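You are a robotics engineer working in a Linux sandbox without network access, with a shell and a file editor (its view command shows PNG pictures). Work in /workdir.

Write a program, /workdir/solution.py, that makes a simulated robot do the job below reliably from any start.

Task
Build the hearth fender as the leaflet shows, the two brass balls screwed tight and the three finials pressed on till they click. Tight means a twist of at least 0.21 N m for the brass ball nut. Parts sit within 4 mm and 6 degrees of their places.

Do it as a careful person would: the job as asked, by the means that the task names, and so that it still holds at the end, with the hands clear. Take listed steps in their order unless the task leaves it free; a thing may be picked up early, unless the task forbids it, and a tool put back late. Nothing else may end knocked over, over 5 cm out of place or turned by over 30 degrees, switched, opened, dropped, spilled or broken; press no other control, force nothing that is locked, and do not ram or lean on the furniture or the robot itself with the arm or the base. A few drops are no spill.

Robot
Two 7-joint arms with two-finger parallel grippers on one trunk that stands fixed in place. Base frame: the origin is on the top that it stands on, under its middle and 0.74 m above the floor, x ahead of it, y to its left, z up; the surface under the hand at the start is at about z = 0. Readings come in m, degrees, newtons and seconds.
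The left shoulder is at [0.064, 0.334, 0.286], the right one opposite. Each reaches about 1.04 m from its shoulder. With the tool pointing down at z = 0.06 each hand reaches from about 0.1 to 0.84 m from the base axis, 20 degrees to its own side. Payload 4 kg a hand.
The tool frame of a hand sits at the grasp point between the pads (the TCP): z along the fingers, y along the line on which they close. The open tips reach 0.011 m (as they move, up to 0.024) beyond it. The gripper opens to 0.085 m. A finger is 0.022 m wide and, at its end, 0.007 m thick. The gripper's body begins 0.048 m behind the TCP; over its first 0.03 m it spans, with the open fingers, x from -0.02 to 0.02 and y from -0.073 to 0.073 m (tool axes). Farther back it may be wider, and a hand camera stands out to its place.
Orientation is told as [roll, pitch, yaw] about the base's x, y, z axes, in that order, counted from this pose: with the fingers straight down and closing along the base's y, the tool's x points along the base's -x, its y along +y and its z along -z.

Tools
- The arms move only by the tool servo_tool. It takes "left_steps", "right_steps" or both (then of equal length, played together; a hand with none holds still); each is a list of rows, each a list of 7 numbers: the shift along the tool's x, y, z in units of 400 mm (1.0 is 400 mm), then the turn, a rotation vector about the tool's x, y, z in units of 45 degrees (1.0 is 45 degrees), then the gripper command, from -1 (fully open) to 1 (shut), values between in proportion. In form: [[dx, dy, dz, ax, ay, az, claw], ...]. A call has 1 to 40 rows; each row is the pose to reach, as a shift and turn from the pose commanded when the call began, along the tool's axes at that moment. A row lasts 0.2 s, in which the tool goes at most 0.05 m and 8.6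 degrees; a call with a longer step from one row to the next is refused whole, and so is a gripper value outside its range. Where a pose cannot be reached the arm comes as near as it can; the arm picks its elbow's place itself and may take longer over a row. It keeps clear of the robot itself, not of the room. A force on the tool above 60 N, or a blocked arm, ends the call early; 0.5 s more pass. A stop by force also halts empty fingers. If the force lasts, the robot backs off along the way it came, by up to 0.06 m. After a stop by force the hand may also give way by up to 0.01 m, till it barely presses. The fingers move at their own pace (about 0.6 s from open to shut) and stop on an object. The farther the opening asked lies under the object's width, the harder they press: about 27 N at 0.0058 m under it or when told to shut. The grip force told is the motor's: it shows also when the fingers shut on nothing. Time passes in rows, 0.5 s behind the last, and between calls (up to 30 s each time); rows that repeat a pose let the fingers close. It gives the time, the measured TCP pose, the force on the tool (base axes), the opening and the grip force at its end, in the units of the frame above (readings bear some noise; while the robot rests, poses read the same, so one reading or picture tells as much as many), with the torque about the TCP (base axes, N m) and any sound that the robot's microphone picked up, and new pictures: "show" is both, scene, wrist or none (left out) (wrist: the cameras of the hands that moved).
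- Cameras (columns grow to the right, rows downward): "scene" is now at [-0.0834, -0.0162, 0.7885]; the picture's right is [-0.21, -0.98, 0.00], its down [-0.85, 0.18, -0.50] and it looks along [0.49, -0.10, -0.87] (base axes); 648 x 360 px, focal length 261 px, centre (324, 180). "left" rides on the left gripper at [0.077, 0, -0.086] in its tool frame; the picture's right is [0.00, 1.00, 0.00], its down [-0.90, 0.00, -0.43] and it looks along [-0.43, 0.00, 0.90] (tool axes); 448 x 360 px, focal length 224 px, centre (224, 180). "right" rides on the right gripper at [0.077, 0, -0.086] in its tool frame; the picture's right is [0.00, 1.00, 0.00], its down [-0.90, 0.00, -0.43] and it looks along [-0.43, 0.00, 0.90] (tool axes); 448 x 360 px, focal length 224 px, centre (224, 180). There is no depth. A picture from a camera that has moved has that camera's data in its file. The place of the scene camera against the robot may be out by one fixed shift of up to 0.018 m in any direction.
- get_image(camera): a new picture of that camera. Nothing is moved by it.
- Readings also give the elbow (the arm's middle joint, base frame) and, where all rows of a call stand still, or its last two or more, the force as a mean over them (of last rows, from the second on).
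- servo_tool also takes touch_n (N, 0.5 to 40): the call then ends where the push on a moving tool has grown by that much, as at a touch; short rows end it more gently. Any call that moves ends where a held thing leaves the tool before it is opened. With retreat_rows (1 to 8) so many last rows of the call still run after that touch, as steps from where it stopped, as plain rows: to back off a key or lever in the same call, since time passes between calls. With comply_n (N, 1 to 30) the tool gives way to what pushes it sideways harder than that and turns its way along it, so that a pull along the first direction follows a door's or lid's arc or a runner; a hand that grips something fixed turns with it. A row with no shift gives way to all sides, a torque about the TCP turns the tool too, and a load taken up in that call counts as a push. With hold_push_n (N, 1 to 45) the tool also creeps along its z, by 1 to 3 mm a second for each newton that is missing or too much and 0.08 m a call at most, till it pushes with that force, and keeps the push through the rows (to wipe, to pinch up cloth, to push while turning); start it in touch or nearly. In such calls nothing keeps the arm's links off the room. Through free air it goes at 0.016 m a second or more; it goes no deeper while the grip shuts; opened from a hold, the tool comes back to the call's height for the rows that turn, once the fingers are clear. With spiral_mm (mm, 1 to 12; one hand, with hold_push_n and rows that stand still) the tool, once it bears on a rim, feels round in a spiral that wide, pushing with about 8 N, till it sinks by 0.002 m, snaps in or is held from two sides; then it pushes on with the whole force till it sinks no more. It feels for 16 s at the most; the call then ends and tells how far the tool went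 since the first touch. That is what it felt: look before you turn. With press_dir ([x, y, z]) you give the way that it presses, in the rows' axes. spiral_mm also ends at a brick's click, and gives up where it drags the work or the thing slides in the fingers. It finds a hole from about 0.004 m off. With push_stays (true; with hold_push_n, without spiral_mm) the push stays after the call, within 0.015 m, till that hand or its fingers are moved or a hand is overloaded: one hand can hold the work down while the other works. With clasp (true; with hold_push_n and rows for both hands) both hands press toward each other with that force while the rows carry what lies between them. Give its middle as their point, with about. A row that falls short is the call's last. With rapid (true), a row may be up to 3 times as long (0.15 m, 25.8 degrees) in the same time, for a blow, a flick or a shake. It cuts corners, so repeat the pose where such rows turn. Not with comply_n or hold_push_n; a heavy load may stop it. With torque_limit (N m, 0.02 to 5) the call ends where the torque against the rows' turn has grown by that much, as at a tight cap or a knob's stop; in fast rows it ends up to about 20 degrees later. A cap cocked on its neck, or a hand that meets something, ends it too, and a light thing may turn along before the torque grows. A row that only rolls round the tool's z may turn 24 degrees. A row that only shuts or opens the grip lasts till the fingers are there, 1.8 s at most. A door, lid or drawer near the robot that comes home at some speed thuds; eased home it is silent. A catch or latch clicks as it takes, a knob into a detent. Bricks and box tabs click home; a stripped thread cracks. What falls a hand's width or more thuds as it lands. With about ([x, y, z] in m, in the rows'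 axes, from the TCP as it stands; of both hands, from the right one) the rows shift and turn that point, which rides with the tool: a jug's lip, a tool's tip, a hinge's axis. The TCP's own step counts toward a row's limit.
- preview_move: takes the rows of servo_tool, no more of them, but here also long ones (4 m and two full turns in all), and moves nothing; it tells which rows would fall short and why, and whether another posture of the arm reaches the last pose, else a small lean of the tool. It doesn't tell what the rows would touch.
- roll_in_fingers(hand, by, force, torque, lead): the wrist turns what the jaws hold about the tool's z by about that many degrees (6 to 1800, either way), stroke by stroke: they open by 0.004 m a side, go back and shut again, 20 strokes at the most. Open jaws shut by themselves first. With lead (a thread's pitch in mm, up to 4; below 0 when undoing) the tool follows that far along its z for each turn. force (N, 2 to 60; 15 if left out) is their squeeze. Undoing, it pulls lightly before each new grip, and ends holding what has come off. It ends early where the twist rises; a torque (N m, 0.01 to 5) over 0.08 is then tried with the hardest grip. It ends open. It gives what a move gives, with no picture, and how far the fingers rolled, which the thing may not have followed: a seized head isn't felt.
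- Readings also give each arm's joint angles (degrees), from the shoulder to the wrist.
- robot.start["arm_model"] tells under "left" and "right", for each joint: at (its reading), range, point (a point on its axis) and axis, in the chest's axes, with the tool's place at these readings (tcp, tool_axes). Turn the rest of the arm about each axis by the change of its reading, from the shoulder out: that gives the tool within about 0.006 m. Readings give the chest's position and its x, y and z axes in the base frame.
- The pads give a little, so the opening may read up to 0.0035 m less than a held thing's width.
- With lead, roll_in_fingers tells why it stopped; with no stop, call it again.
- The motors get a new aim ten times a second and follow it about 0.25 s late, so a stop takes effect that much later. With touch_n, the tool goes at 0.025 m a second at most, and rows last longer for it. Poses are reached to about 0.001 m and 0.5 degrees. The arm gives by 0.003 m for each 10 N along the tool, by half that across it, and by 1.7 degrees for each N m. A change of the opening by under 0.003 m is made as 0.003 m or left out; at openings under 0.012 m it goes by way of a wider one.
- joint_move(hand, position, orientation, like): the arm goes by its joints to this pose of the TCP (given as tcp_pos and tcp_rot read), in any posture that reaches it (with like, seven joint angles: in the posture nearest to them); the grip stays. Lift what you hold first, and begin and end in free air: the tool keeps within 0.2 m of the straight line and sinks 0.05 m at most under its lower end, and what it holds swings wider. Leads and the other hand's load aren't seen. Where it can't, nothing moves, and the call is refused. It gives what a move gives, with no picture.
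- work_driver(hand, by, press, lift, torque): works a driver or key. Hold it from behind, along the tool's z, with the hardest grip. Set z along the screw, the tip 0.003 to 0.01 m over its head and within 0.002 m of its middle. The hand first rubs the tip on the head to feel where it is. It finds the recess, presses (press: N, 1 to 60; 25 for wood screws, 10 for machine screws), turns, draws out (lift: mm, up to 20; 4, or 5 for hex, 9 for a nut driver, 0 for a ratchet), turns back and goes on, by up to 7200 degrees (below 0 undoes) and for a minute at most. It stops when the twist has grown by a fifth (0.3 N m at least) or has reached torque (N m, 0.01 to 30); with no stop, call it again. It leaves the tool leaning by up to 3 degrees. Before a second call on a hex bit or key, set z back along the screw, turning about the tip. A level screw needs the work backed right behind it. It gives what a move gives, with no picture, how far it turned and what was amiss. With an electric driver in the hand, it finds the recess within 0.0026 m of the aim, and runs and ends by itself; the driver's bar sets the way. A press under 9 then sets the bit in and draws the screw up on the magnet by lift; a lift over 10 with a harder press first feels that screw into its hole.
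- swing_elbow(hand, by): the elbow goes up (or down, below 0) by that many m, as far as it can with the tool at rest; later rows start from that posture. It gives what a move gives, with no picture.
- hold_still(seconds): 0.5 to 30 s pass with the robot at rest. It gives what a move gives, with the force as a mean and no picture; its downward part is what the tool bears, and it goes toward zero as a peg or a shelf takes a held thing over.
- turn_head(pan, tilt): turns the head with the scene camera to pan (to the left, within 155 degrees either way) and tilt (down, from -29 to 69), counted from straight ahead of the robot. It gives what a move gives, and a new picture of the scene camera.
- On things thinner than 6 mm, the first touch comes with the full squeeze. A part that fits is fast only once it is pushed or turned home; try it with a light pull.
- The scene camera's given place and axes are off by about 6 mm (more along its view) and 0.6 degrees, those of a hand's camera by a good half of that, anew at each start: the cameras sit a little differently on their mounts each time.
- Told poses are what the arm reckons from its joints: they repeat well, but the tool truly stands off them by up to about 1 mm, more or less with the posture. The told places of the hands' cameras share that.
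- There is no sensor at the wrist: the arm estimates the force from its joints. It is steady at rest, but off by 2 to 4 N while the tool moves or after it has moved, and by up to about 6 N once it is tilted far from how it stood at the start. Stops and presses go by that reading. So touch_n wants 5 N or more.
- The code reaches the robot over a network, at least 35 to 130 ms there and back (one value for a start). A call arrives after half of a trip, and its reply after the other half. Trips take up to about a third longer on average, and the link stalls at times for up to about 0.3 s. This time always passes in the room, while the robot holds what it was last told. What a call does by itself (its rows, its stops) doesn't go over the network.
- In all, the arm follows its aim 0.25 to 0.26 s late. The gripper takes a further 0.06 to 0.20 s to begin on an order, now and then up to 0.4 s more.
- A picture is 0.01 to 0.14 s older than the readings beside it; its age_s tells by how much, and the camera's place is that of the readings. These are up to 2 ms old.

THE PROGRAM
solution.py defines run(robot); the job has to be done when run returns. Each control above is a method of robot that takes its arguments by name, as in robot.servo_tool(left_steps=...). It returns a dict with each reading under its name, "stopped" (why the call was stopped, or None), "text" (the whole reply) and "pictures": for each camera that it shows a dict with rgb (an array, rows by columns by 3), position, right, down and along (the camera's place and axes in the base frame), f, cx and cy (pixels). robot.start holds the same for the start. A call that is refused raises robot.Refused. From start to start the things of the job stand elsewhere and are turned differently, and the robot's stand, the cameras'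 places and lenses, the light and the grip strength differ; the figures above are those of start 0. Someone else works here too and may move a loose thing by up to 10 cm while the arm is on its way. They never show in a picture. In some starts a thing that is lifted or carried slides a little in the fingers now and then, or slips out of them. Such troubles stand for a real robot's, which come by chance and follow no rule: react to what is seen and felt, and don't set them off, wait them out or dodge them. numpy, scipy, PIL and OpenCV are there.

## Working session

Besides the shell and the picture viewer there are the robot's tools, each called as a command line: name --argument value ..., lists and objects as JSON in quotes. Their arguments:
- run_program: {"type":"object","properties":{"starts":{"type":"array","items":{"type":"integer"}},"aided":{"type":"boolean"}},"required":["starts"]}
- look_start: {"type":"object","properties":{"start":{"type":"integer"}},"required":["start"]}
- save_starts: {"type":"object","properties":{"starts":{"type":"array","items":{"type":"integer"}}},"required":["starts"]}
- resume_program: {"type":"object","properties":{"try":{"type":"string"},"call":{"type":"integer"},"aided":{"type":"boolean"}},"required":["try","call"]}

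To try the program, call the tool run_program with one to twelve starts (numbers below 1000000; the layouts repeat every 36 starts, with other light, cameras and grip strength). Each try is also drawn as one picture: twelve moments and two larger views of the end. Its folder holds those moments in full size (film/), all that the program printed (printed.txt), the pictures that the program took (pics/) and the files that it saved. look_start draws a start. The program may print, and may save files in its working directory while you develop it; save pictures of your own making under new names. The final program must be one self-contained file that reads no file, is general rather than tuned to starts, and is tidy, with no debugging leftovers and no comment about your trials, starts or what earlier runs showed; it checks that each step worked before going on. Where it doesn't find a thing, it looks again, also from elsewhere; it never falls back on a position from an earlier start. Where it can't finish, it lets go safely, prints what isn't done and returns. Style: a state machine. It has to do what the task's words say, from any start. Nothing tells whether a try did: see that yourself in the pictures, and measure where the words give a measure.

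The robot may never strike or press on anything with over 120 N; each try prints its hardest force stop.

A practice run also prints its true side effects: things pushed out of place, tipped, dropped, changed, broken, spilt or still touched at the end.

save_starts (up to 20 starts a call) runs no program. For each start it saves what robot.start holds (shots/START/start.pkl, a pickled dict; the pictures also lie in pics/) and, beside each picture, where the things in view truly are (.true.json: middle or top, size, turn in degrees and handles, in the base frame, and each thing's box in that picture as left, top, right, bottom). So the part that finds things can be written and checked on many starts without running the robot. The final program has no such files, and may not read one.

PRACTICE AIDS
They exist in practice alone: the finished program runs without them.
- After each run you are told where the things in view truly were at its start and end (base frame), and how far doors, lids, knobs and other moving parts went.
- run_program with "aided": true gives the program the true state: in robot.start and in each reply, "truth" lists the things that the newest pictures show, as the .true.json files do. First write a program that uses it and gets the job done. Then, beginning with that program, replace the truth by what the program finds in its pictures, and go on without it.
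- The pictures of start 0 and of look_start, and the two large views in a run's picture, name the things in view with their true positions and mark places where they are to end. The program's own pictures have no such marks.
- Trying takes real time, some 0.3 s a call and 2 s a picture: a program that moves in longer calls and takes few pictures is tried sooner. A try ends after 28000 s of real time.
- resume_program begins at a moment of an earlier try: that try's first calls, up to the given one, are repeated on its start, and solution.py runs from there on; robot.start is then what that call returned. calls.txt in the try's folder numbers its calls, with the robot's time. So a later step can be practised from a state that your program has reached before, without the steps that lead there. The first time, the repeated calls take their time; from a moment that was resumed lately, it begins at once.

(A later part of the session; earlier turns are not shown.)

```bash
cd /workdir && cat src/c3_search.py src/d_scene.py
```

```text
# ----------------------------------------------------------------------------- searching the bench

CELL = 3 * MM
SURE = 0.55         # the score from which a part counts as found
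LEVELS = np.array([4, 12, 22, 34, 43, 56, 76, 100, 128, 160, 190]) * MM


def plan_view(picture, image, corner, size, height, cell=CELL):
    """An image of the picture as it falls on a grid at this height; rows go with y, columns with x."""
    plane = np.column_stack([cell * EX, cell * EY, np.append(corner, height) - picture.eye])
    lens = np.array([[picture.focal, 0, picture.centre[0]], [0, picture.focal, picture.centre[1]], [0, 0, 1]])
    return cv2.warpPerspective(image, lens @ picture.pose[:3, :3].T @ plane, tuple(map(int, size)),
                               flags=cv2.INTER_LINEAR | cv2.WARP_INVERSE_MAP)


def steepness(picture):
    """For each pixel the sine of its ray's dip; zero where the robot is in the way."""
    rows, columns = picture.clear.shape
    uv = np.stack(np.meshgrid(np.arange(columns), np.arange(rows)), -1)
    return np.float32((-unit(picture.rays(uv))[..., 2]).clip(0, None) * picture.clear)


class Bench:
    """The bench top as a rectangle, with the wall behind one of its long sides."""

    def __init__(self, pictures):
        corner, cell, size = np.array([-0.4, -1.4]), 0.008, (230, 350)
        bare = sum(plan_view(p, p.tones["bench"] * (steepness(p) > 0.45), corner, size, 0, cell) for p in pictures)
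        seen = sum(plan_view(p, np.float32(steepness(p) > 0.45), corner, size, 0, cell) for p in pictures)
        labels = ndimage.label(ndimage.binary_opening((bare > 0.6 * seen) & (seen > 0.9), np.ones((4, 4))))[0]
        places = corner + cell * np.stack(np.meshgrid(*map(np.arange, size)), -1)
        ahead = labels[(np.abs(places - (0.25, 0)) < (0.2, 0.3)).all(-1) & (labels > 0)]
        top = np.isin(labels, np.flatnonzero(np.bincount(ahead) > 0.05 * len(ahead)))
        points, rim = places[top], places[ndimage.binary_dilation(top) & ~top & (bare < 0.6 * seen) & (seen > 0.9)]

        def width(degrees):
            return np.ptp(np.percentile(points @ heading(degrees)[:2], (0.2, 99.8)))

        def straightness(degrees):
            across = rim @ heading(degrees)[:2]
            return np.sum(ndimage.gaussian_filter1d(np.histogram(across, np.arange(-2, 2, 0.002))[0] * 1.0, 3) ** 2)

        back = heading(max(min(range(180), key=width) + np.arange(-5, 5, 0.2), key=straightness))
        across = points @ back[:2]
        if np.sum(across > across.max() - 0.25) > np.sum(across < across.min() + 0.25):
            back = -back        # the leaflets stand before the wall and hide much of the top there
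        self.axes = np.array([np.cross(back, EZ), back])
        self.low, self.high = np.percentile(points @ self.axes[:, :2].T, (0.05, 99.95), axis=0)
        self.wall = np.append(back, self.high[1] + 0.035)
        bounds = np.column_stack([self.low + 0.008, self.high - 0.008]) / MM
        self.top = Thing(Shape("bench", "bench", [box(*bounds, (-20, 0))]), aimed(EZ, self.axes[0]))

    def contains(self, points, margin=0.0):
        places = points @ self.axes.T
        return ((places > self.low + margin) & (places < self.high - margin)).all(-1)


def rested(shape, rotation, rise=0.0):
    """The pose in which a shape, turned so, touches the bench with its middle over the origin."""
    at = rotation @ shift(*-shape.middle)
    return shift(z=rise - carry(at, shape.vertices)[:, 2].min()) @ at


def rests(shape):
    """The poses in which a shape stays on the bench."""
    tilts = {RING: (90, 0), NUT: (0, 70), FINIAL: (89, 0), POST: (0, 87.3), TWISTED: (0, 90), KNUCKLED: (95.2, 0)}
    return [rested(shape, turn(EY, tilt)) for tilt in tilts.get(shape, [0])]


def odd_rests(shape):
    """Poses of a shape that lies on other things, or has fallen."""
    long_ = shape in BARS + RAILS
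    lying = turn(EY, 0 if shape in RAILS else 90)
    poses = [rested(shape, turn(EY, tilt) @ lying, rise * MM)
             for tilt in ((0, 14, -14, 30, -30) if long_ else (0, 25, -25)) for rise in (0, 12, 26, 42)]
    return poses + [rested(shape, turn(EX, roll)) for roll in (90, 180) if shape in RAILS]


def scattered(points, count):
    """So many of the points, spread evenly."""
    chosen, gaps = [], np.full(len(points), np.inf)
    for _ in range(min(count, len(points))):
        chosen.append(gaps.argmax())
        gaps = np.minimum(gaps, np.linalg.norm(points - points[chosen[-1]], axis=1))
    return points[chosen]


def stencil(shape, rest):
    """Points of the search levels that lie in a resting shape, and points close around it."""
    if shape is LEAFLET:
        shape = Shape("foot", None, [box((-210, 210), (0, 193), (0, 8))])
    corners = carry(rest, shape.vertices)
    low, high = corners.min(0), corners.max(0)
    step = max(1.5 * MM, np.sqrt(np.prod((high - low)[:2])) / 50)
    levels = LEVELS[(LEVELS > low[2]) & (LEVELS < high[2])]
    levels = levels if len(levels) else LEVELS[[np.abs(LEVELS - (low[2] + high[2]) / 2).argmin()]]
    grid = np.stack(np.meshgrid(*(np.arange(a - 0.012, b + 0.012, step) for a, b in zip(low[:2], high[:2])), levels), -1)
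    grid = grid.reshape(-1, 3)
    depth = shape.distance(carry(inverse(rest), grid))
    return scattered(grid[depth < depth.min().clip(-3 * MM, None) + 1.8 * MM], 150), scattered(grid[np.abs(depth - 6 * MM) < 3 * MM], 150)


class Field:
    """How much each place over a part of the bench has a tone that no known thing accounts for."""

    def __init__(self, tone, pictures, known, bench, low, high):
        self.corner = np.asarray(low[:2]) - 0.15
        size = ((np.asarray(high[:2]) + 0.15 - self.corner) / CELL).astype(int)
        sums = np.zeros((len(LEVELS), size[1], size[0], 2), np.float32)
        for picture in pictures:
            weight = ramp(steepness(picture), 0.35, 1) ** 2 / np.float32(picture.eye[2]) * picture.over_bench
            weight *= 1 - picture.silhouette([t for t in known if t.shape.tone == tone], 2)
            image = np.dstack([picture.tones[tone] * weight, weight])
            for level, height in enumerate(LEVELS[LEVELS < picture.eye[2] - 0.05]):
                sums[level] += plan_view(picture, image, self.corner, size, height)
        self.values = (sums[..., 0] + 0.08) / (sums[..., 1] + 0.3)
        places = self.corner + CELL * np.stack(np.meshgrid(*map(np.arange, size)), -1)
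        self.wanted = ((places > low[:2]) & (places < high[:2])).all(-1)
        self.wanted &= bench.contains(np.dstack([places, 0 * places[..., :1]]))

    def means(self, points, cells, yaws):
        """For each cell and yaw the tone's mean over the points, turned by that yaw and put on that cell."""
        field = self.values
        turned = np.round(points @ spins(EZ, yaws).transpose(0, 2, 1) / CELL).astype(np.int32)
        levels = np.abs(points[:, 2:] - LEVELS).argmin(1)
        offsets = (levels * field.shape[1] + turned[..., 1]) * field.shape[2] + turned[..., 0]
        return np.stack([field.take(cells[:, None] + row, mode="clip").mean(1) for row in offsets], 1)

    def proposals(self, shape, rest, count):
        """The likeliest poses of a resting shape, each with its score."""
        inside, outside = stencil(shape, rest)
        anchor = inside[np.linalg.norm(inside - inside.mean(0), axis=1).argmin()]
        inside, outside = inside - anchor * (1, 1, 0), outside - anchor * (1, 1, 0)
        radius = np.linalg.norm(inside[:, :2], axis=1).max()
        notch = min(2.5 * CELL / radius, 0.5)
        likely = (self.values[np.abs(LEVELS - anchor[2]).argmin()] > 0.4) & self.wanted
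        likely &= ndimage.distance_transform_cdt(likely) * CELL < radius + 0.01
        likely[::2, ::2] = likely[1::2, 1::2] = False
        cells, yaws, width = np.flatnonzero(likely), np.arange(0, 2 * np.pi, notch), likely.shape[1]

        def scores(points, cells, yaws):
            return (self.means(inside[:points], cells, yaws)
                    - self.means(outside[:points], cells, yaws))

        cells = cells[np.argsort(-scores(14, cells, yaws).max(1))[:1500]]
        table, found = scores(60, cells, yaws), []
        around = (np.arange(-3, 4)[:, None] * width + np.arange(-3, 4)).ravel()
        while len(found) < count and table.size and table.max() > 0.12:
            row, column = np.unravel_index(table.argmax(), table.shape)
            near, fine = cells[row] + around, yaws[column] + np.linspace(-notch, notch, 5)
            close = scores(150, near, fine)
            k, j = np.unravel_index(close.argmax(), close.shape)
            place = self.corner + CELL * np.array([near[k] % width, near[k] // width])
            found.append((close.max(), shift(*place) @ turn(EZ, np.degrees(fine[j])) @ shift(*-anchor[:2]) @ rest))
            gaps = np.hypot(cells % width - cells[row] % width, cells // width - cells[row] // width) * CELL
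            table[gaps < max(0.012, 0.35 * radius)] = 0
        return found


def best_views(thing, pictures, count):
    """The pictures that show the most of a thing from nearest."""
    corners = carry(thing.pose, thing.shape.vertices)
    worth = [p.shows(p.project(corners)).mean() ** 2 / np.linalg.norm(thing.middle - p.eye) for p in pictures]
    return [pictures[k] for k in np.argsort(worth)[::-1][:count] if worth[k] > 0.15]


def overlaps(thing, others):
    """Whether a good part of a thing would lie in another one."""
    core = carry(thing.pose, filling(thing.shape))
    return any(np.mean(o.shape.distance(carry(inverse(o.pose), core)) < MM) > 0.25 for o in others
               if np.linalg.norm(o.middle - thing.middle) < 0.3)


@functools.cache
def filling(shape):
    spheres = shape.spheres[shape.spheres[:, 3] > 0]
    points = (spheres[:, None, :3] + 0.7 * spheres[:, None, 3:] * np.vstack([np.eye(3), -np.eye(3)])).reshape(-1, 3)
    return scattered(points[shape.distance(points) < 0], 40)


def judge(thing, pictures, known):
    """How well the pictures bear a thing out, from 0 to 1."""
    outline, seen = agreement(thing, pictures, known)
    filled, spilt = likeness(thing, pictures, known)
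    return outline * min(1, 0.6 + seen / 2) * ramp(filled - 2 * spilt, -0.4, 0.8)


def lookalikes(thing):
    """The thing's pose, and the one turned end for end where that is easily taken for it."""
    lies = abs(thing.pose[2, 2]) < 0.7 and thing.shape is not RING
    flipped = shift(*thing.middle) @ turn(EZ, 180) @ shift(*-thing.middle) @ thing.pose
    return [thing.pose, flipped] if lies or thing.shape is LEAFLET else [thing.pose]


def examine(thing, views, known, plays, slop=7 * MM):
    """Fit a thing with each of these freedoms and keep the best; a later one has to be clearly better."""
    results, others = [], [t for t in known if t is not thing]
    for start in lookalikes(thing) if views else ():
        for k, play in enumerate(plays):
            thing.pose = start
            adjust([thing], views, play, slop, others)
            results.append((judge(thing, views, others) - 0.04 * k, -len(results), thing.pose))
            if not 0.1 < results[-1][0] < 0.93:
                break
    thing.score, _, thing.pose = max(results, default=(0, 0, thing.pose))
    return thing.score


def discover(shape, count, field, pictures, known, doubt):
    """Up to so many things of this shape that are not yet known, the surest first."""
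    found, sure = [], SURE if shape in PARTS else SURE / 2
    for poses, plays in ((rests(shape), [ON_BENCH, ANY_WAY][:1 + (shape in PARTS)]),
                         (odd_rests(shape) if shape in PARTS else [], [ANY_WAY])):
        proposals = [(contrast - doubt(Thing(shape, at)), Thing(shape, at))
                     for rest in poses for contrast, at in field.proposals(shape, rest, 2 * count + 6)]
        things = [thing for _, thing in sorted(proposals, key=lambda p: -p[0])]
        things = [thing for thing in things if not overlaps(thing, known + found)][:3 * count + 8]
        for thing in things:
            thing.score = 0
            if len(found) < count and not overlaps(thing, found):
                examine(thing, best_views(thing, pictures, 5), known + found, plays)
                thing.score -= doubt(thing)
                if thing.score > 0.9 and not overlaps(thing, known + found):
                    found.append(thing)
        for thing in sorted(things, key=lambda t: -t.score):
            if thing.score > sure and len(found) < count and not overlaps(thing, known + found):
                found.append(thing)
        if len(found) == count:
            break
    return found


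def kind_evidence(bar, pictures, others):
    """For each kind of bar, how much better than a twisted one it explains the pictures of this bar."""
    sums = {shape: sum(pixel_sums(Thing(shape, bar.pose), p, others) for p in pictures) for shape in BARS}
    filled, inner, spilt, band = sums[TWISTED] + (0, 10, 0, 10)
    limit = 0.55 * filled / inner + 0.45 * spilt / band
    return {shape: (s[0] - filled - limit * (s[1] - inner)) / inner for shape, s in sums.items()}


def bars_in_rack(rack, missing, pictures, known):
    """The missing bars that stand in the holes of the block."""
    bars = [Thing(TWISTED, rack.pose @ shift(x * MM, 0, RACK_FLOOR)) for x in RACK_PLACES]
    views, evidence = best_views(bars[2], pictures, 7), {}
    bars = [bar for bar in bars if views and not overlaps(bar, [t for t in known if t is not rack])]
    for bar in bars:
        others = [t for t in known + bars if t not in (rack, bar)]
        adjust([bar], views, IN_HOLE, 4 * MM, others + [rack], bar.pose)
        bar.score = np.subtract(*likeness(bar, views, others))
        evidence[bar] = kind_evidence(bar, views, others)
    bars = sorted((bar for bar in bars if bar.score > 0.2), key=lambda bar: -bar.score)
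    found = []
    for shape in (POST, TWISTED, KNUCKLED):
        likely = [bar for bar in bars if bar not in found and (shape is TWISTED or evidence[bar][shape] > 0)]
        if shape is not TWISTED:
            likely.sort(key=lambda bar: -evidence[bar][shape])
        for bar in likely[:missing[shape]]:
            bar.shape = shape
            found.append(bar)
    return [bar for bar in found if bar.shape is not KNUCKLED or bar.score > 0.4]


class Clutter:
    """Points of whatever stands on the bench that no known thing accounts for."""
    HEIGHTS = np.append(np.arange(5, 60, 6), np.arange(68, 170, 14)) * MM

    def __init__(self, pictures=(), known=()):
        corner, size = np.array([-0.2, -1.0]), (470, 640)
        sums = np.zeros((len(self.HEIGHTS), size[1], size[0], 2), np.float32)
        for picture in pictures:
            weight = ramp(steepness(picture), 0.45, 0.6) * picture.over_bench * (1 - picture.silhouette(known, 2))
            bare = np.float32(picture.tones["bench"] > 0.5)
            image = np.dstack([(1 - bare) * weight, grown(bare, -1) * weight])
            for level, height in enumerate(self.HEIGHTS[self.HEIGHTS < picture.eye[2] - 0.04]):
                sums[level] += plan_view(picture, image, corner, size, height)
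        taken = (sums[..., 0] > 1.4) & (sums[..., 1] < 0.4 + 0.12 * sums[..., 0])
        labels, count = ndimage.label(taken)
        standing = np.isin(np.arange(count + 1), labels[0]) & (np.bincount(labels.ravel()) > 12)
        level, row, column = np.nonzero(taken & standing[labels])
        self.keep(np.column_stack([corner + CELL * np.column_stack([column, row]), self.HEIGHTS[level]]))
        self.leave_out(known)

    def keep(self, points):
        self.points, self.tree = points, cKDTree(points)

    def leave_out(self, things):
        stays = np.ones(len(self.points), bool)
        for thing in things:
            near = np.flatnonzero(np.linalg.norm(self.points - thing.middle, axis=1) < 0.3)
            stays[near] &= thing.shape.distance(carry(inverse(thing.pose), self.points[near])) > 4 * MM
        self.keep(self.points[stays])

    def carve(self, pictures):
        """Drop the points through which two of the pictures show the bench."""
        bare = sum(lookup(grown(np.float32(p.tones["bench"] > 0.5) * p.over_bench * p.clear, -1), p.project(self.points))
                   for p in pictures)
        self.keep(self.points[bare < 1.5])

    def clearance(self, centres, radii, most=0.04):
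        """For each stack of spheres the free room around it, up to most."""
        radii = np.broadcast_to(radii, centres.shape[:2])
        low, gaps = centres[..., 2] - radii < self.HEIGHTS[-1] + most, np.full(radii.shape, most)
        gaps[low] = self.tree.query(centres[low], distance_upper_bound=most + radii.max())[0] - radii[low]
        return gaps.min(1).clip(None, most)
# ----------------------------------------------------------------------------- the fender and the scene

PIN_TOP = SOCKET_FLOOR + BAR_LENGTH
CHANNEL_SEAT, BRASS_SEAT = SOCKET_FLOOR + COLLAR, SOCKET_FLOOR + SHOULDER


class Slot:
    """The place of one part in the fender."""

    def __init__(self, step, shape, x, z, lowest=0.0):
        self.step, self.shape, self.part = step, shape, None
        self.at = shift(x * MM, 0, z) @ turn(EX, 90 * (shape is RING))
        self.entry = (BASE_TOP if shape in BARS else PIN_TOP) - z + lowest     # over its seat, it meets the fender here
        self.rise = PIN_TOP - z + lowest + 0.03                                # and is well clear of all of it here


def fender_slots():
    """The steps of the leaflet."""
    top = BRASS_SEAT + RAIL_THICKNESS
    return ([Slot(2, POST, x, SOCKET_FLOOR) for x in (-120, 120)]
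            + [Slot(3, KNUCKLED if x == 0 else TWISTED, x, SOCKET_FLOOR) for x in (0, -60, 60)]
            + [Slot(4, CHANNEL, 0, CHANNEL_SEAT)]
            + [Slot(5, RING, x, CHANNEL_SEAT + RAIL_THICKNESS + RING_RADIUS, RING_RADIUS) for x in (-30, 30, -90, 90)]
            + [Slot(6, BRASS, 0, BRASS_SEAT)]
            + [Slot(7, NUT, x, top) for x in (-120, 120)]
            + [Slot(8, FINIAL, x, top) for x in (0, -60, 60)])


class Scene:
    """What is known to be where. A part in the fingers is not among its things."""

    def __init__(self, bench):
        self.bench, self.things, self.clutter = bench, [], Clutter()
        self.slots, self.phantoms = fender_slots(), []

    def of(self, *shapes):
        return [thing for thing in self.things if thing.shape in shapes]

    def without(self, *things):
        return [thing for thing in self.things if thing not in things]

    @property
    def base(self):
        return self.of(BASE)[0]

    @property
    def mounted(self):
        return [slot.part for slot in self.slots if slot.part]

    def loose(self, *shapes):
        return [thing for thing in self.of(*(shapes or PARTS)) if thing not in self.mounted]

    def missing(self, shape):
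        return {**FIXTURES, **PARTS}[shape] - len(self.of(shape))

    def seat(self, slot):
        return self.base.pose @ slot.at

    def put_fender(self, at):
        """Set the base flat on the bench at this pose, with all that is built on it."""
        self.base.pose = aimed(EZ, at[:3, 0], at[:3, 3] * (1, 1, 0))
        for slot in self.slots:
            if slot.part:
                slot.part.pose = self.seat(slot)

    def mount(self, slot, part):
        slot.part, part.pose = part, self.seat(slot)
        self.things.append(part)

    def doubt(self, thing):
        """Another job's hardware lies beyond the bar block; and a close look may have refuted a thing."""
        doubt = 0.4 * sum(p.shape is thing.shape and np.linalg.norm(p.middle - thing.middle) < 0.012
                          for p in self.phantoms)
        if thing.shape in ROUND and self.of(RACK):
            way = (self.of(RACK)[0].middle - self.base.middle) * (1, 1, 0)
            doubt += 0.25 * ((thing.middle - self.base.middle) @ way > way @ way)
        return doubt

    def search(self, shapes, pictures, low=(-0.15, -0.95), high=(1.15, 0.9)):
        """Add what the pictures show of the missing things of these shapes."""
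        for shape in shapes:
            if shape in BARS and self.missing(shape) and self.of(RACK):
                wanted = {kind: self.missing(kind) for kind in BARS}
                self.things += bars_in_rack(self.of(RACK)[0], wanted, pictures, self.things)
            if self.missing(shape):
                field = Field(shape.tone, pictures, self.things, self.bench, low, high)
                self.things += discover(shape, self.missing(shape), field, pictures, self.things, self.doubt)

    def stands_in_rack(self, thing):
        return thing.shape in BARS and thing.pose[2, 2] > 0.95 and any(
            rack.shape.distance(carry(inverse(rack.pose), thing.pose[None, :3, 3]))[0] < 0 for rack in self.of(RACK))

    def in_doubt(self, part):
        """Whether a part is poorly seen, lies on something or lies among unknown things."""
        if self.stands_in_rack(part):
            return False
        spheres = part.shape.spheres
        crowded = self.clutter.clearance(carry(part.pose[None], spheres[:, :3]), spheres[:, 3])[0] < 0.02
        return crowded or part.score < (0.6 if part.shape in RAILS else 0.85) or not settle(part)

    def sits(self, slot, pictures):
        """Whether the pictures show a slot's part in its place."""
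        trial, others = Thing(slot.shape, self.seat(slot)), self.without(slot.part)
        adjust([trial], pictures, freedom(2, 2, 2, 3, 3, 4 if slot.shape is RING else 1), 2.5 * MM, others)
        worth, points = np.transpose([support([trial], picture, others) for picture in pictures])
        offset = np.linalg.norm(trial.middle - slot.part.middle)
        return (worth @ points > 0.35 * points.sum() + 10 and offset < 3.5 * MM
                and angle(trial.pose[:3, 2], slot.part.pose[:3, 2]) < (5 if slot.shape not in (NUT, FINIAL) else 10))

    def review(self, pictures):
        """Fit the known things anew where the pictures show them well, and forget those that are gone."""
        for thing in self.without(self.base, *self.mounted):
            views = best_views(thing, pictures, 4)
            if agreement(thing, views, self.things)[1] < 1.2:
                continue
            if self.stands_in_rack(thing):
                self.things.remove(thing)
            elif thing.shape in FIXTURES:
                if examine(thing, views, self.things, [ON_BENCH]) < SURE / 2:
                    self.things.remove(thing)
            elif examine(thing, views, self.things, [ANY_WAY]) < SURE:
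                self.things.remove(thing)
                self.phantoms.append(thing)
            else:
                settle(thing)


def settle(part):
    """Put a part exactly on the bench if it lies nearly so. Tells whether it does."""
    for rest in rests(part.shape):
        own = rest if part.pose[2, 2] * rest[2, 2] >= 0 or part.shape not in (RING, BRASS) else rest @ turn(EX, 180)
        tilts = angle(part.pose[:3, 2], EZ), angle(own[:3, 2], EZ)
        height = carry(own, part.shape.middle)[2]
        if abs(tilts[0] - tilts[1]) < (2 if part.shape in BARS + RAILS else 7) and abs(part.middle[2] - height) < 3 * MM:
            axis = np.cross(EZ, part.pose[:3, 2]) + 1e-9 * EX
            part.pose = (shift(*part.middle[:2], height) @ turn(axis, tilts[1] - tilts[0])
                         @ shift(*-part.middle) @ part.pose)
            return True
    return False
```

```bash
cd /workdir && cat src/e_arm.py src/f_plans.py
```

```text
# ----------------------------------------------------------------------------- arms

TOOL_DOWN = np.diag([-1.0, 1.0, -1.0])
CAMERA_MOUNT = pose(np.column_stack([EY, unit((-0.9027, 0, -0.4302)), unit((-0.4302, 0, 0.9027))]),
                    (0.077, 0, -0.086))
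PARKED, HOVERING = np.radians([[0, -20, 0, 60, 0, 60, 0], [0, -6, 0, 58, 0, 110, 0]])
LINK_RADIUS = 0.058
ROBOT_MARGIN, TRAVEL_MARGIN = 0.02, 0.018


class Room:
    """What a moving arm has to keep clear of; the other arm counts as parked unless its posture is given."""

    def __init__(self, arm, things, scene=None, other_posture=PARKED):
        self.things, self.scene = Obstacles(things), scene
        self.body = Obstacles([Thing(MAST, np.eye(4)), Thing(HEAD, np.eye(4))] + arm.other.body(other_posture))
        self.column = Obstacles(arm.body(arm.q)[:1])

    def clearance(self, centres, radii, own_column=True):
        free = np.minimum(self.things.clearance(centres, radii), (centres[..., 2] - radii).min(1) + 3 * MM)
        for body in (self.body, self.column)[:1 + own_column]:
            free = np.minimum(free, body.clearance(centres, radii, 0.04 + ROBOT_MARGIN) - ROBOT_MARGIN)
        if self.scene is None:
            return free
        wall = self.scene.bench.wall
        return np.minimum.reduce([free, (wall[3] - centres @ wall[:3] - radii).min(1),
                                  self.scene.clutter.clearance(centres, radii)])

    def screens(self, eye, point):
        return any(solids.hides(eye, point[None]).any() for solids in (self.things, self.body, self.column))

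    def around(self, spheres, poses):
        return self.clearance(carry(np.array(poses), spheres[:, :3]), spheres[:, 3])


class Arm:
    """One arm: its readings, its plans in joint space and its moves."""

    def __init__(self, link, side):
        self.link, self.side, self.other = link, side, None
        start = link.reply
        self.chain = Chain(start["arm_model"][side],
                           pose(np.array(start["chest axes"]).T, start["chest position"]))
        self.camera = Camera()
        self.opening = FULL_GAP
        self.load = None            # the thing in the fingers, with its pose in the tool frame

    def reading(self, name):
        return np.array(self.link.reply[f"{self.side}_{name}"], float)

    @property
    def tool(self):
        turned = Rotation.from_euler("xyz", self.reading("tcp_rot"), degrees=True).as_matrix()
        return pose(turned @ TOOL_DOWN, self.reading("tcp_pos"))

    @property
    def q(self):
        return np.radians(self.reading("joint angles"))

    @property
    def gap(self):
        return float(np.clip(self.reading("finger_gap"), 0, FULL_GAP))

    @property
    def held(self):
        return Thing(self.load.shape, self.tool @ self.load.pose)

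    def body(self, q):
        """Column, upper arm, forearm and hand in a posture."""
        tools, points, _ = self.chain.forward(q[None])
        shoulder, elbow, wrist = points[0, [1, 3, 5]] / MM
        links = [strut(self.chain.shoulder / MM * (1, 1, 0), self.chain.shoulder / MM + 50 * EZ, 50)]
        links += [strut(a - 45 * unit(b - a), b + 45 * unit(b - a), LINK_RADIUS / MM)
                  for a, b in ((shoulder, elbow), (elbow, wrist))]
        return ([Thing(Shape("link", None, [link]), np.eye(4)) for link in links]
                + [Thing(hand_shape(round(FULL_GAP / MM)), tools[0])])

    def in_own_picture(self):
        solids = hand_shape(round(self.gap / MM)).solids
        return self.body(self.q)[:3] + [Thing(Shape("fingers", None, solids[:2] + solids[6:]), self.tool)]

    # ---- planning

    def link_clearance(self, q, room):
        """The free room around upper arm and forearm, and between upper arm and hand."""
        tools, points, _ = self.chain.forward(q)
        shoulder, elbow, wrist = (points[:, j, None] for j in (1, 3, 5))
        shares = np.linspace(0, 1, 7)[:, None]
        upper, fore = shoulder + shares * (elbow - shoulder), elbow + shares * (wrist - elbow)
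        free = room.clearance(np.hstack([upper[:, 2:], fore]), np.full(12, LINK_RADIUS), own_column=False)
        hand = carry(tools, [(0, 0, -0.2), (0.05, 0, -0.15), (0.05, 0, -0.09), (0, 0, -0.06)])
        folded = np.linalg.norm(hand[:, :, None] - upper[:, None], axis=-1).min((1, 2)) - 0.125
        return np.minimum(free, folded)

    def postures_along(self, poses, room):
        """Postures at the first pose from which the arm follows all of them, the best first; and its cost."""
        first = self.chain.postures(poses[0])
        q = first = first[first[:, 5] > 0]
        cost = np.zeros(len(q))
        for target in poses:
            if not len(q):
                break
            moved, reached = self.chain.follow(q, target, 3)
            slack, free = np.degrees(self.chain.slack(moved)), self.link_clearance(moved, room)
            good = reached & (slack > 4) & (free > 0.012) & (np.abs(moved - q).max(1) < 0.6)
            strain = np.maximum(0, 1 - slack / 20) + np.maximum(0, 1 - free / 0.04)
            first, q, cost = first[good], moved[good], np.maximum(cost, strain)[good]
        if not len(q):
            return q, np.inf
        elbow = self.chain.forward(q)[1][:, 3] - self.chain.shoulder
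        cost = cost + 2.5 * (0.42 - elbow[:, 2]) + 0.25 * np.abs(first[:, [2, 4]]).sum(1)
        cost = cost + 0.1 * np.abs(first - self.q).max(1)
        return first[np.argsort(cost)], cost.min()

    def moving_spheres(self):
        spheres = hand_shape(round(self.gap / MM)).spheres
        if self.load is None:
            return spheres
        load = self.load.shape.spheres
        return np.vstack([spheres, np.column_stack([carry(self.load.pose, load[:, :3]), load[:, 3]])])

    def route(self, goal, room):
        """Postures on the way to the goal, with free straight moves in joint space between them."""
        spheres = self.moving_spheres()

        def clearance(q):
            return np.minimum(room.around(spheres, self.chain.forward(q)[0]), self.link_clearance(q, room))

        nodes = [self.q, goal, HOVERING, (self.q + goal) / 2]
        for q in (nodes[0], nodes[1], nodes[3]):
            tool = self.chain.forward(q[None])[0][0]
            inward = unit((self.chain.shoulder - tool[:3, 3]) * (1, 1, 0))
            for rise, pull in ((0.07, 0), (0.15, 0), (0.26, 0), (0.08, 0.08), (0.2, 0.15), (0.12, -0.12)):
                raised, reached = self.chain.follow(q[None], shift(*(rise * EZ + pull * inward)) @ tool, 7)
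                if reached[0] and self.chain.slack(raised)[0] > 0.03:
                    nodes.append(raised[0])
        for swing in (-0.7, 0.7):
            nodes += [np.array([swing, *HOVERING[1:6], roll]) for roll in (self.q[6], goal[6])]
        nodes = np.array(nodes)
        tools, free = self.chain.forward(nodes)[0], clearance(nodes)

        def is_free(a, b):
            span = np.abs(nodes[b] - nodes[a]).max()
            length = max(span * 0.35, np.linalg.norm(tools[b, :3, 3] - tools[a, :3, 3]))
            shares = np.linspace(0, 1, int(length / 0.02) + 3)[1:-1]
            need = np.minimum.reduce([np.full(len(shares), TRAVEL_MARGIN), free[a] - MM + 0.1 * length * shares,
                                      free[b] - MM + 0.1 * length * (1 - shares)])
            way = nodes[a] + shares[:, None] * (nodes[b] - nodes[a])
            return all((clearance(way[k::3]) >= need[k::3]).all() for k in range(min(3, len(way))))

        usable = [k for k in range(1, len(nodes)) if k == 1 or free[k] > TRAVEL_MARGIN]
        effort = np.abs(nodes[:, None] - nodes).max(-1) + 0.3
        queue, done = [(0.0, 0.0, (0,))], set()
        while queue:
            _, spent, way = heapq.heappop(queue)
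            last = way[-1]
            if last in done or (len(way) > 1 and not is_free(way[-2], last)):
                continue
            if last == 1:
                return nodes[list(way[1:])]
            done.add(last)
            for k in usable:
                total = spent + effort[last, k]
                heapq.heappush(queue, (total + (k != 1) * effort[k, 1], total, way + (k,)))
        return None

    # ---- moving

    def travel(self, postures, room):
        """Go to one of these postures through free air. Tells whether there was a way."""
        for goal in postures[:8]:
            way = self.route(goal, room)
            if way is not None and all(self.jump(q) for q in way):
                return True
        return False

    def jump(self, goal):
        """Move by the joints, in legs short enough for the robot to take the straight way."""
        start = self.q
        legs = int(np.abs(goal - start)[:6].max() / np.radians(75)) + 1
        for q in np.linspace(start, goal, legs + 1)[1:] if np.abs(goal - start).max() > 0.005 else ():
            tool = self.chain.forward(q[None])[0][0]
            angles = Rotation.from_matrix(tool[:3, :3] @ TOOL_DOWN).as_euler("xyz", degrees=True)
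            try:
                reply = self.link.call("joint_move", hand=self.side, position=tool[:3, 3].tolist(),
                                       orientation=angles.tolist(), like=np.degrees(q).tolist())
            except self.link.refused:
                return False
            if reply["stopped"]:
                raise Setback(f"the {self.side} arm was stopped on its way: {reply['stopped']}")
            if apart(self.tool, tool)[0] > 0.01:
                return False
        return True

    def rows(self, poses):
        here, claw = inverse(self.tool), float(np.clip(1 - 2 * self.opening / FULL_GAP, -1, 1))
        steps = [here @ target for target in poses]
        return {self.side + "_steps": [[*(s[:3, 3] / 0.4).tolist(), *(rotvec(s[:3, :3]) / (np.pi / 4)).tolist(), claw]
                                       for s in steps]}

    def play(self, poses, **options):
        return self.link.call("servo_tool", **self.rows(poses), **options)

    def glide(self, target, step=0.02, rest=0, **options):
        """Move the tool on a straight line and stay there for some rows. Tells whether nothing stopped it."""
        poses = line(self.tool, target, step) + [target] * rest
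        return not any(self.play(poses[k:k + 40], **options)["stopped"] for k in range(0, len(poses), 40))

    def press(self, force, rows=5, **options):
        """Push straight down with a force."""
        self.play([self.tool] * rows, hold_push_n=force, press_dir=(-self.tool[2, :3]).tolist(), **options)

    def can_glide(self, *targets):
        """Whether the robot itself finds these poses in reach, one after the other."""
        reply = self.link.ask("preview_move", **self.rows(targets))
        return "fall short" not in reply["text"]

    def set_fingers(self, opening):
        self.opening = float(np.clip(opening, 0, FULL_GAP))
        if abs(self.gap - self.opening) > 2 * MM:
            self.play([self.tool] * 2)


class Link:
    """The robot's controls, with the newest readings and what was heard."""

    def __init__(self, robot):
        self.robot, self.refused, self.reply = robot, robot.Refused, robot.start
        self.sounds = ""

    def ask(self, control, **arguments):
        return getattr(self.robot, control)(**arguments)

    def call(self, control, **arguments):
        self.reply = self.ask(control, **arguments)
        self.sounds += " ".join(row for row in self.reply["text"].splitlines() if row.startswith("heard"))
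        return self.reply
# ----------------------------------------------------------------------------- plans

APPROACH, TIP_ROOM = 0.07, 1.5 * MM
FROM_ABOVE = pose(TOOL_DOWN)
BALANCE = 92 * MM       # a bar's centre of mass, over its foot


@functools.cache
def twins(shape):
    """The turns that leave a part looking the same."""
    if shape in RAILS:
        turns = [np.eye(4), turn(EZ, 180)]
        return np.array(turns + [t @ shift(z=RAIL_THICKNESS) @ turn(EX, 180) for t in turns if shape is BRASS])
    turns = [turn(EZ, a) for a in range(0, 360, 90 if shape in BARS else 15)]
    return np.array(turns + [t @ turn(EX, 180) for t in turns if shape is RING])


def levelled(shape, at):
    """The pose of a lying part, rolled about its axis till its y axis is level."""
    if shape in RAILS or abs(at[2, 2]) > 0.97:
        return at
    return aimed(at[:3, 2], -EZ, at[:3, 3])


class Hold:
    """A way to hold a part: the point between the pads with the tool's axes, and how deep it lies in the fingers."""

    def __init__(self, frame, width, depth, cost, lever=0.0):
        self.frame, self.width, self.depth, self.cost, self.lever = frame, width * MM, depth * MM, cost, lever
        self.tool = frame @ shift(z=self.depth - tip_reach(self.width))

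    def clears(self, shape):
        """Whether only the pads touch the part."""
        hand = Obstacles([Thing(hand_shape(round(self.width / MM) + 3), self.tool)])
        return hand.clearance(shape.spheres[None, :, :3], shape.spheres[:, 3])[0] > 0


@functools.cache
def holds(shape):
    def leaning(x, z, *leans):
        return [(shift(x * MM, 0, z * MM) @ turn(EY, lean) @ FROM_ABOVE, abs(lean))
                for lean in sorted({*leans, *(-np.array(leans))})]

    some = 0, 15, 25, 35, 45, 55, 65
    if shape in BARS:
        spots = [(160, 19, 0), (166, 12, 0.2), (140, 14, 0.3), (90 if shape is POST else 115, 11, 0.5), (42, 11, 2)]
        ways = [Hold(frame, 12, depth, cost, abs(z * MM - BALANCE))
                for z, depth, cost in spots for frame, _ in leaning(0, z, *some, 75, 90, 110)]
    elif shape in RAILS:
        ways = [Hold(frame, 26 if shape is CHANNEL else 24, 6, abs(x) / 30 + lean / 20)
                for x in (0, 15, -15, 30, -30) for frame, lean in leaning(x, 7, *some[:4])]
    elif shape is RING:
        ways = [Hold(turn(EX, 90) @ shift(z=RING_RADIUS) @ FROM_ABOVE, 12, depth, cost)
                for depth, cost in ((24, 0), (14, 0.4))]
        ways += [Hold(frame, 47, 8, 1) for frame, _ in leaning(0, 0, *some, 75, 90)]
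    else:
        height, width = (BALL_MIDDLE, 31) if shape is NUT else (BUD_BELLY, 24)
        ways = [Hold(frame, width, 10, 0) for frame, _ in leaning(0, height / MM, *some, 75, 90, 115, 135)]
    return [hold for hold in ways if hold.clears(shape)]


def awkwardness(tools):
    """The cost of leaning a tool, and of tilting the line on which its fingers close."""
    lean, tilt = angle(tools[..., :3, 2], -EZ), np.abs(tools[..., 2, 1])
    return np.where((lean < 93) & (tilt < 0.75), (lean / 48) ** 2 + 5 * tilt, np.inf)


def off_the_bench(tool, width):
    """The tool, raised where its finger tips would meet the bench."""
    side = width / 2 + 14 * MM
    corners = list(itertools.product((-11 * MM, 11 * MM), (-side, side), [tip_reach(width)]))
    return shift(z=max(0.0, TIP_ROOM - carry(tool, corners)[:, 2].min())) @ tool


class Reach:
    """The straight stretches of an arm from free air to a part and back, with the fingers' opening."""

    def __init__(self, arm, poses, postures, opening, cost):
        self.arm, self.poses, self.postures, self.opening, self.cost = arm, poses, postures, opening, cost


class Station:
    """A pose of a part, from which it is lifted by rise or to which it is lowered."""

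    def __init__(self, planner, shape, at, rise, taking):
        self.planner, self.shape, self.pose, self.rise, self.taking = planner, shape, at, rise, taking
        self.reaches = {}

    def grips(self):
        """The ways to take the part here, the easiest first: (cost, hold, tool in the part's frame)."""
        found, lying = [], np.hypot(*self.pose[:2, 2])
        for hold in (h for h in holds(self.shape) if h.lever * lying < 0.052):
            tools = self.pose @ twins(self.shape) @ hold.tool
            for tool, cost in zip(tools, awkwardness(tools)):
                if cost < 4:
                    raised = off_the_bench(tool, hold.width)
                    bite = hold.depth + (raised[2, 3] - tool[2, 3]) * tool[2, 2]
                    if bite > 2.5 * MM and raised[2, 3] - tool[2, 3] < 8 * MM:
                        cost += hold.cost + 40 * hold.lever * lying + max(0, 1 - bite / (5 * MM))
                        found.append((cost, hold, inverse(self.pose) @ raised))
        return sorted(found, key=lambda grip: grip[0])

    def reach(self, arm, tool, width):
        key = arm.side, np.round(tool[:3] * 2000).astype(int).tobytes()
        if key not in self.reaches:
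            self.reaches[key] = self.solve(arm, tool, width)
        return self.reaches[key]

    def solve(self, arm, tool, width):
        poses = [tool @ shift(z=-APPROACH), tool, shift(z=self.rise) @ tool][::1 if self.taking else -1]
        if not all(arm.chain.spans(p) for p in poses) or self.planner.shuns(arm, tool):
            return None
        room, need = self.planner.rooms[arm], self.planner.margin
        upward = [shift(z=z) @ tool for z in (0, 0.012, 0.028, *np.arange(0.05, self.rise, 0.03))]
        backward = [tool @ shift(z=-back) for back in (0, 0.012, 0.028, 0.048, APPROACH)]
        shut = room.around(hand_shape(round(width / MM)).spheres, upward).min()
        openings = []
        for k, play in enumerate(((24, 14, 8) if self.taking else (16, 8)) if shut > need else ()):
            free = min(shut, room.around(hand_shape(round(width / MM) + play).spheres, backward).min())
            if free > need:
                openings.append((0.3 * k + max(0, 1 - free / (8 * MM)), width + play * MM))
        if not openings:
            return None
        way = poses[:1] + [p for a, b in zip(poses, poses[1:]) for p in line(a, b, 0.08)]
        postures, strain = arm.postures_along(way, room)
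        if not len(postures):
            return None
        cost, opening = min(openings)
        return Reach(arm, poses, postures, opening, cost + strain)

    def leaving(self, arm, grip, width, limit=np.inf):
        """The best reach that leaves the part here, held with this tool pose in its frame: (cost, reach, twin)."""
        tools, best = self.pose @ twins(self.shape) @ grip, None
        costs = awkwardness(tools)
        for k in np.argsort(costs):
            if not costs[k] < limit:
                break
            reach = self.reach(arm, tools[k], width)
            if reach and costs[k] + reach.cost < limit:
                best = costs[k] + reach.cost, reach, twins(self.shape)[k]
                limit = best[0] - 0.1
        return best


class Move:
    """A part's way from where it lies to a goal, which is a slot of the fender or a place to regrip it."""

    def __init__(self, part, hold, grip, pick, goal, cost):
        self.part, self.hold, self.grip, self.pick, self.goal, self.cost = part, hold, grip, pick, goal, cost
        self.arm, self.slot = pick.arm, None


class Planner:
    """Plans the moves of one part, with a margin around the hand. It avoids the reaches that have failed."""

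    def __init__(self, scene, arms, part, failed, margin=3 * MM):
        self.scene, self.arms, self.part, self.failed, self.margin = scene, arms, part, failed, margin
        self.others = scene.without(part)
        part.pose = levelled(part.shape, part.pose)
        self.rooms = {arm: Room(arm, self.others, scene) for arm in arms}

    def shuns(self, arm, tool):
        return any(other is arm and np.less(apart(tool, at), (0.01, 8)).all() for other, at in self.failed)

    def station(self, at, taking):
        """A pose on the bench or in the bar block."""
        upright = self.part.shape in BARS and at[2, 2] > 0.9
        return Station(self, self.part.shape, levelled(self.part.shape, at), 0.07 if upright else 0.055, taking)

    def start(self):
        return self.station(self.part.pose, True)

    def seat(self, slot):
        return Station(self, slot.shape, self.scene.seat(slot), slot.rise, False)

    @staticmethod
    def suits(slot, hold):
        """Nuts are turned about the tool's axis; rings go between the bars only when held by their faces."""
        if slot.shape is NUT:
            return hold.frame[2, 2] < -0.999
        return slot.shape is not RING or hold.width < 0.02

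    def transfer(self, start, end, slot=None, limit=9.0):
        """The best move between two stations."""
        grips = [(cost + awkwardness(end.pose @ twins(end.shape) @ grip).min(), cost, hold, grip)
                 for cost, hold, grip in start.grips if slot is None or self.suits(slot, hold)]
        best = None
        for least, cost, hold, grip in sorted(grips, key=lambda g: g[0]):
            if least + 0.8 > limit:
                break
            for arm in self.arms:
                pick = start.reach(arm, start.pose @ grip, hold.width)
                put = pick and end.leaving(arm, grip, hold.width, limit - cost - pick.cost)
                if put:
                    limit = cost + pick.cost + put[0]
                    best = Move(self.part, hold, grip, pick, end.pose, limit)
                    best.slot = slot
        return best

    def can_take(self):
        return any(self.start.reach(arm, self.start.pose @ grip, hold.width)
                   for _, hold, grip in self.start.grips for arm in self.arms)

    def free_spots(self):
        """Roomy places on the bench that lie well for both arms, or for one of them."""
        grid = np.stack(np.meshgrid(np.arange(0.1, 0.8, 0.025), np.arange(-0.7, 0.7, 0.025), 0.0), -1).reshape(-1, 3)
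        grid = grid[self.scene.bench.contains(grid, 0.08)]
        stalks = grid[:, None] + np.outer((0.015, 0.06, 0.12), EZ)
        free = np.minimum(Obstacles(self.others + [Thing(MAST, np.eye(4))]).clearance(stalks, np.zeros(3), 0.1),
                          self.scene.clutter.clearance(stalks, np.zeros(3), 0.1))
        stretch = [np.abs(np.linalg.norm((grid - arm.chain.shoulder)[:, :2], axis=1) - 0.47) for arm in self.arms]
        costs, spots = [np.where(free > 0.04, s - 2 * free, np.inf) for s in (np.max(stretch, 0), *stretch)], []
        for cost in costs * 4:
            if np.isfinite(cost.min()):
                spots.append(grid[cost.argmin()])
                for other in costs:
                    other[np.linalg.norm(grid - spots[-1], axis=1) < 0.07] = np.inf
        return spots

    def resting_places(self, any_way=False):
        """Groups of poses in which the part can be set down."""
        shape = self.part.shape
        if shape in BARS:
            holes = [Thing(shape, rack.pose @ shift(x * MM, 0, RACK_FLOOR))
                     for rack in self.scene.of(RACK) for x in RACK_PLACES]
            yield [hole.pose for hole in holes if not blockers(hole, 0.07, self.scene.loose(), self.part)]
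        steady = [rest for rest in rests(shape) if (shape not in BARS or rest[2, 2] < 0.5)]
        room = self.rooms[self.arms[0]]
        for spot in self.free_spots():
            poses = [shift(*spot) @ turn(EZ, yaw) @ rest for rest in steady[:2 if shape is FINIAL or any_way else 1]
                     for yaw in range(0, 360, 30 if abs(rest[2, 2]) < 0.9 or shape in RAILS else 360)]
            lifted = [shift(z=0.02) @ at for at in poses]
            yield [at for at, free in zip(poses, room.around(shape.spheres, lifted))
                   if free > 0.015 and self.scene.bench.contains(carry(at, shape.vertices), 0.04).all()]

    def direct(self, slot):
        return self.transfer(self.start, self.seat(slot), slot)

    def by_regrip(self, slot):
        """The first of two moves, between which the part is set down. Without a slot, a move out of the way."""
        seat, best, limit = slot and self.seat(slot), None, 16.0
        for places in self.resting_places() if self.can_take() else ():
            for at in (p for p in places if not np.less(apart(p, self.part.pose), (0.03, 20)).all()):
                second = seat and self.transfer(self.station(at, True), seat, slot, min(7.0, limit - 2))
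                rest = second.cost if second else 0
                first = (second or not slot) and self.transfer(self.start, self.station(at, False), None, limit - rest)
                if first:
                    best, limit = first, first.cost + rest
            if best:
                break
        return best


def blockers(thing, rise, loose, itself):
    """The loose parts that a thing would meet on its way straight up."""
    way = np.array([shift(z=z) @ thing.pose for z in np.arange(0.01, rise, 0.008)])
    spheres = thing.shape.spheres
    return [other for other in loose if other is not itself
            and Obstacles([other]).clearance(carry(way, spheres[:, :3]), spheres[:, 3]).min() < -3 * MM]


def viewpoints(arm, room, target, distance, taken, steep):
    """Postures from which the hand's camera sees a point, the best first.

    With steep, views from straight above are best; else those that differ from the camera poses taken.
    """
    options = []
    for azimuth, dip in itertools.product(range(0, 360, 30), (90, 72, 55, 108, 125) if steep else (80, 60, 45, 110)):
        cos, sin = np.cos(np.radians(dip)), np.sin(np.radians(dip))
        view, down = cos * heading(azimuth) - sin * EZ, sin * heading(azimuth) + cos * EZ
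        camera = aimed(view, np.cross(down, view), target - view * distance / (sin if steep else 1)) @ turn(EX, -14)
        tool = camera @ inverse(CAMERA_MOUNT)
        if not arm.chain.spans(tool) or room.around(arm.moving_spheres(), [tool])[0] < 0.025:
            continue
        postures, cost = arm.postures_along([tool], room)
        if len(postures):
            cost += 0.4 * np.abs(postures[0] - arm.q).max() + (abs(90 - dip) / 15 if steep else abs(dip - 65) / 40)
            cost += 0 if steep else 4 * room.screens(camera[:3, 3], target - 0.03 * view)
            for other in taken:
                cost += 3 * max(0, 1 - angle(view, target - other[:3, 3]) / 45)
                cost += 2 * max(0, 1 - apart(camera, other)[1] / 100)
            options.append((cost, len(options), postures[0]))
    return [(cost, q) for cost, _, q in sorted(options)]
```

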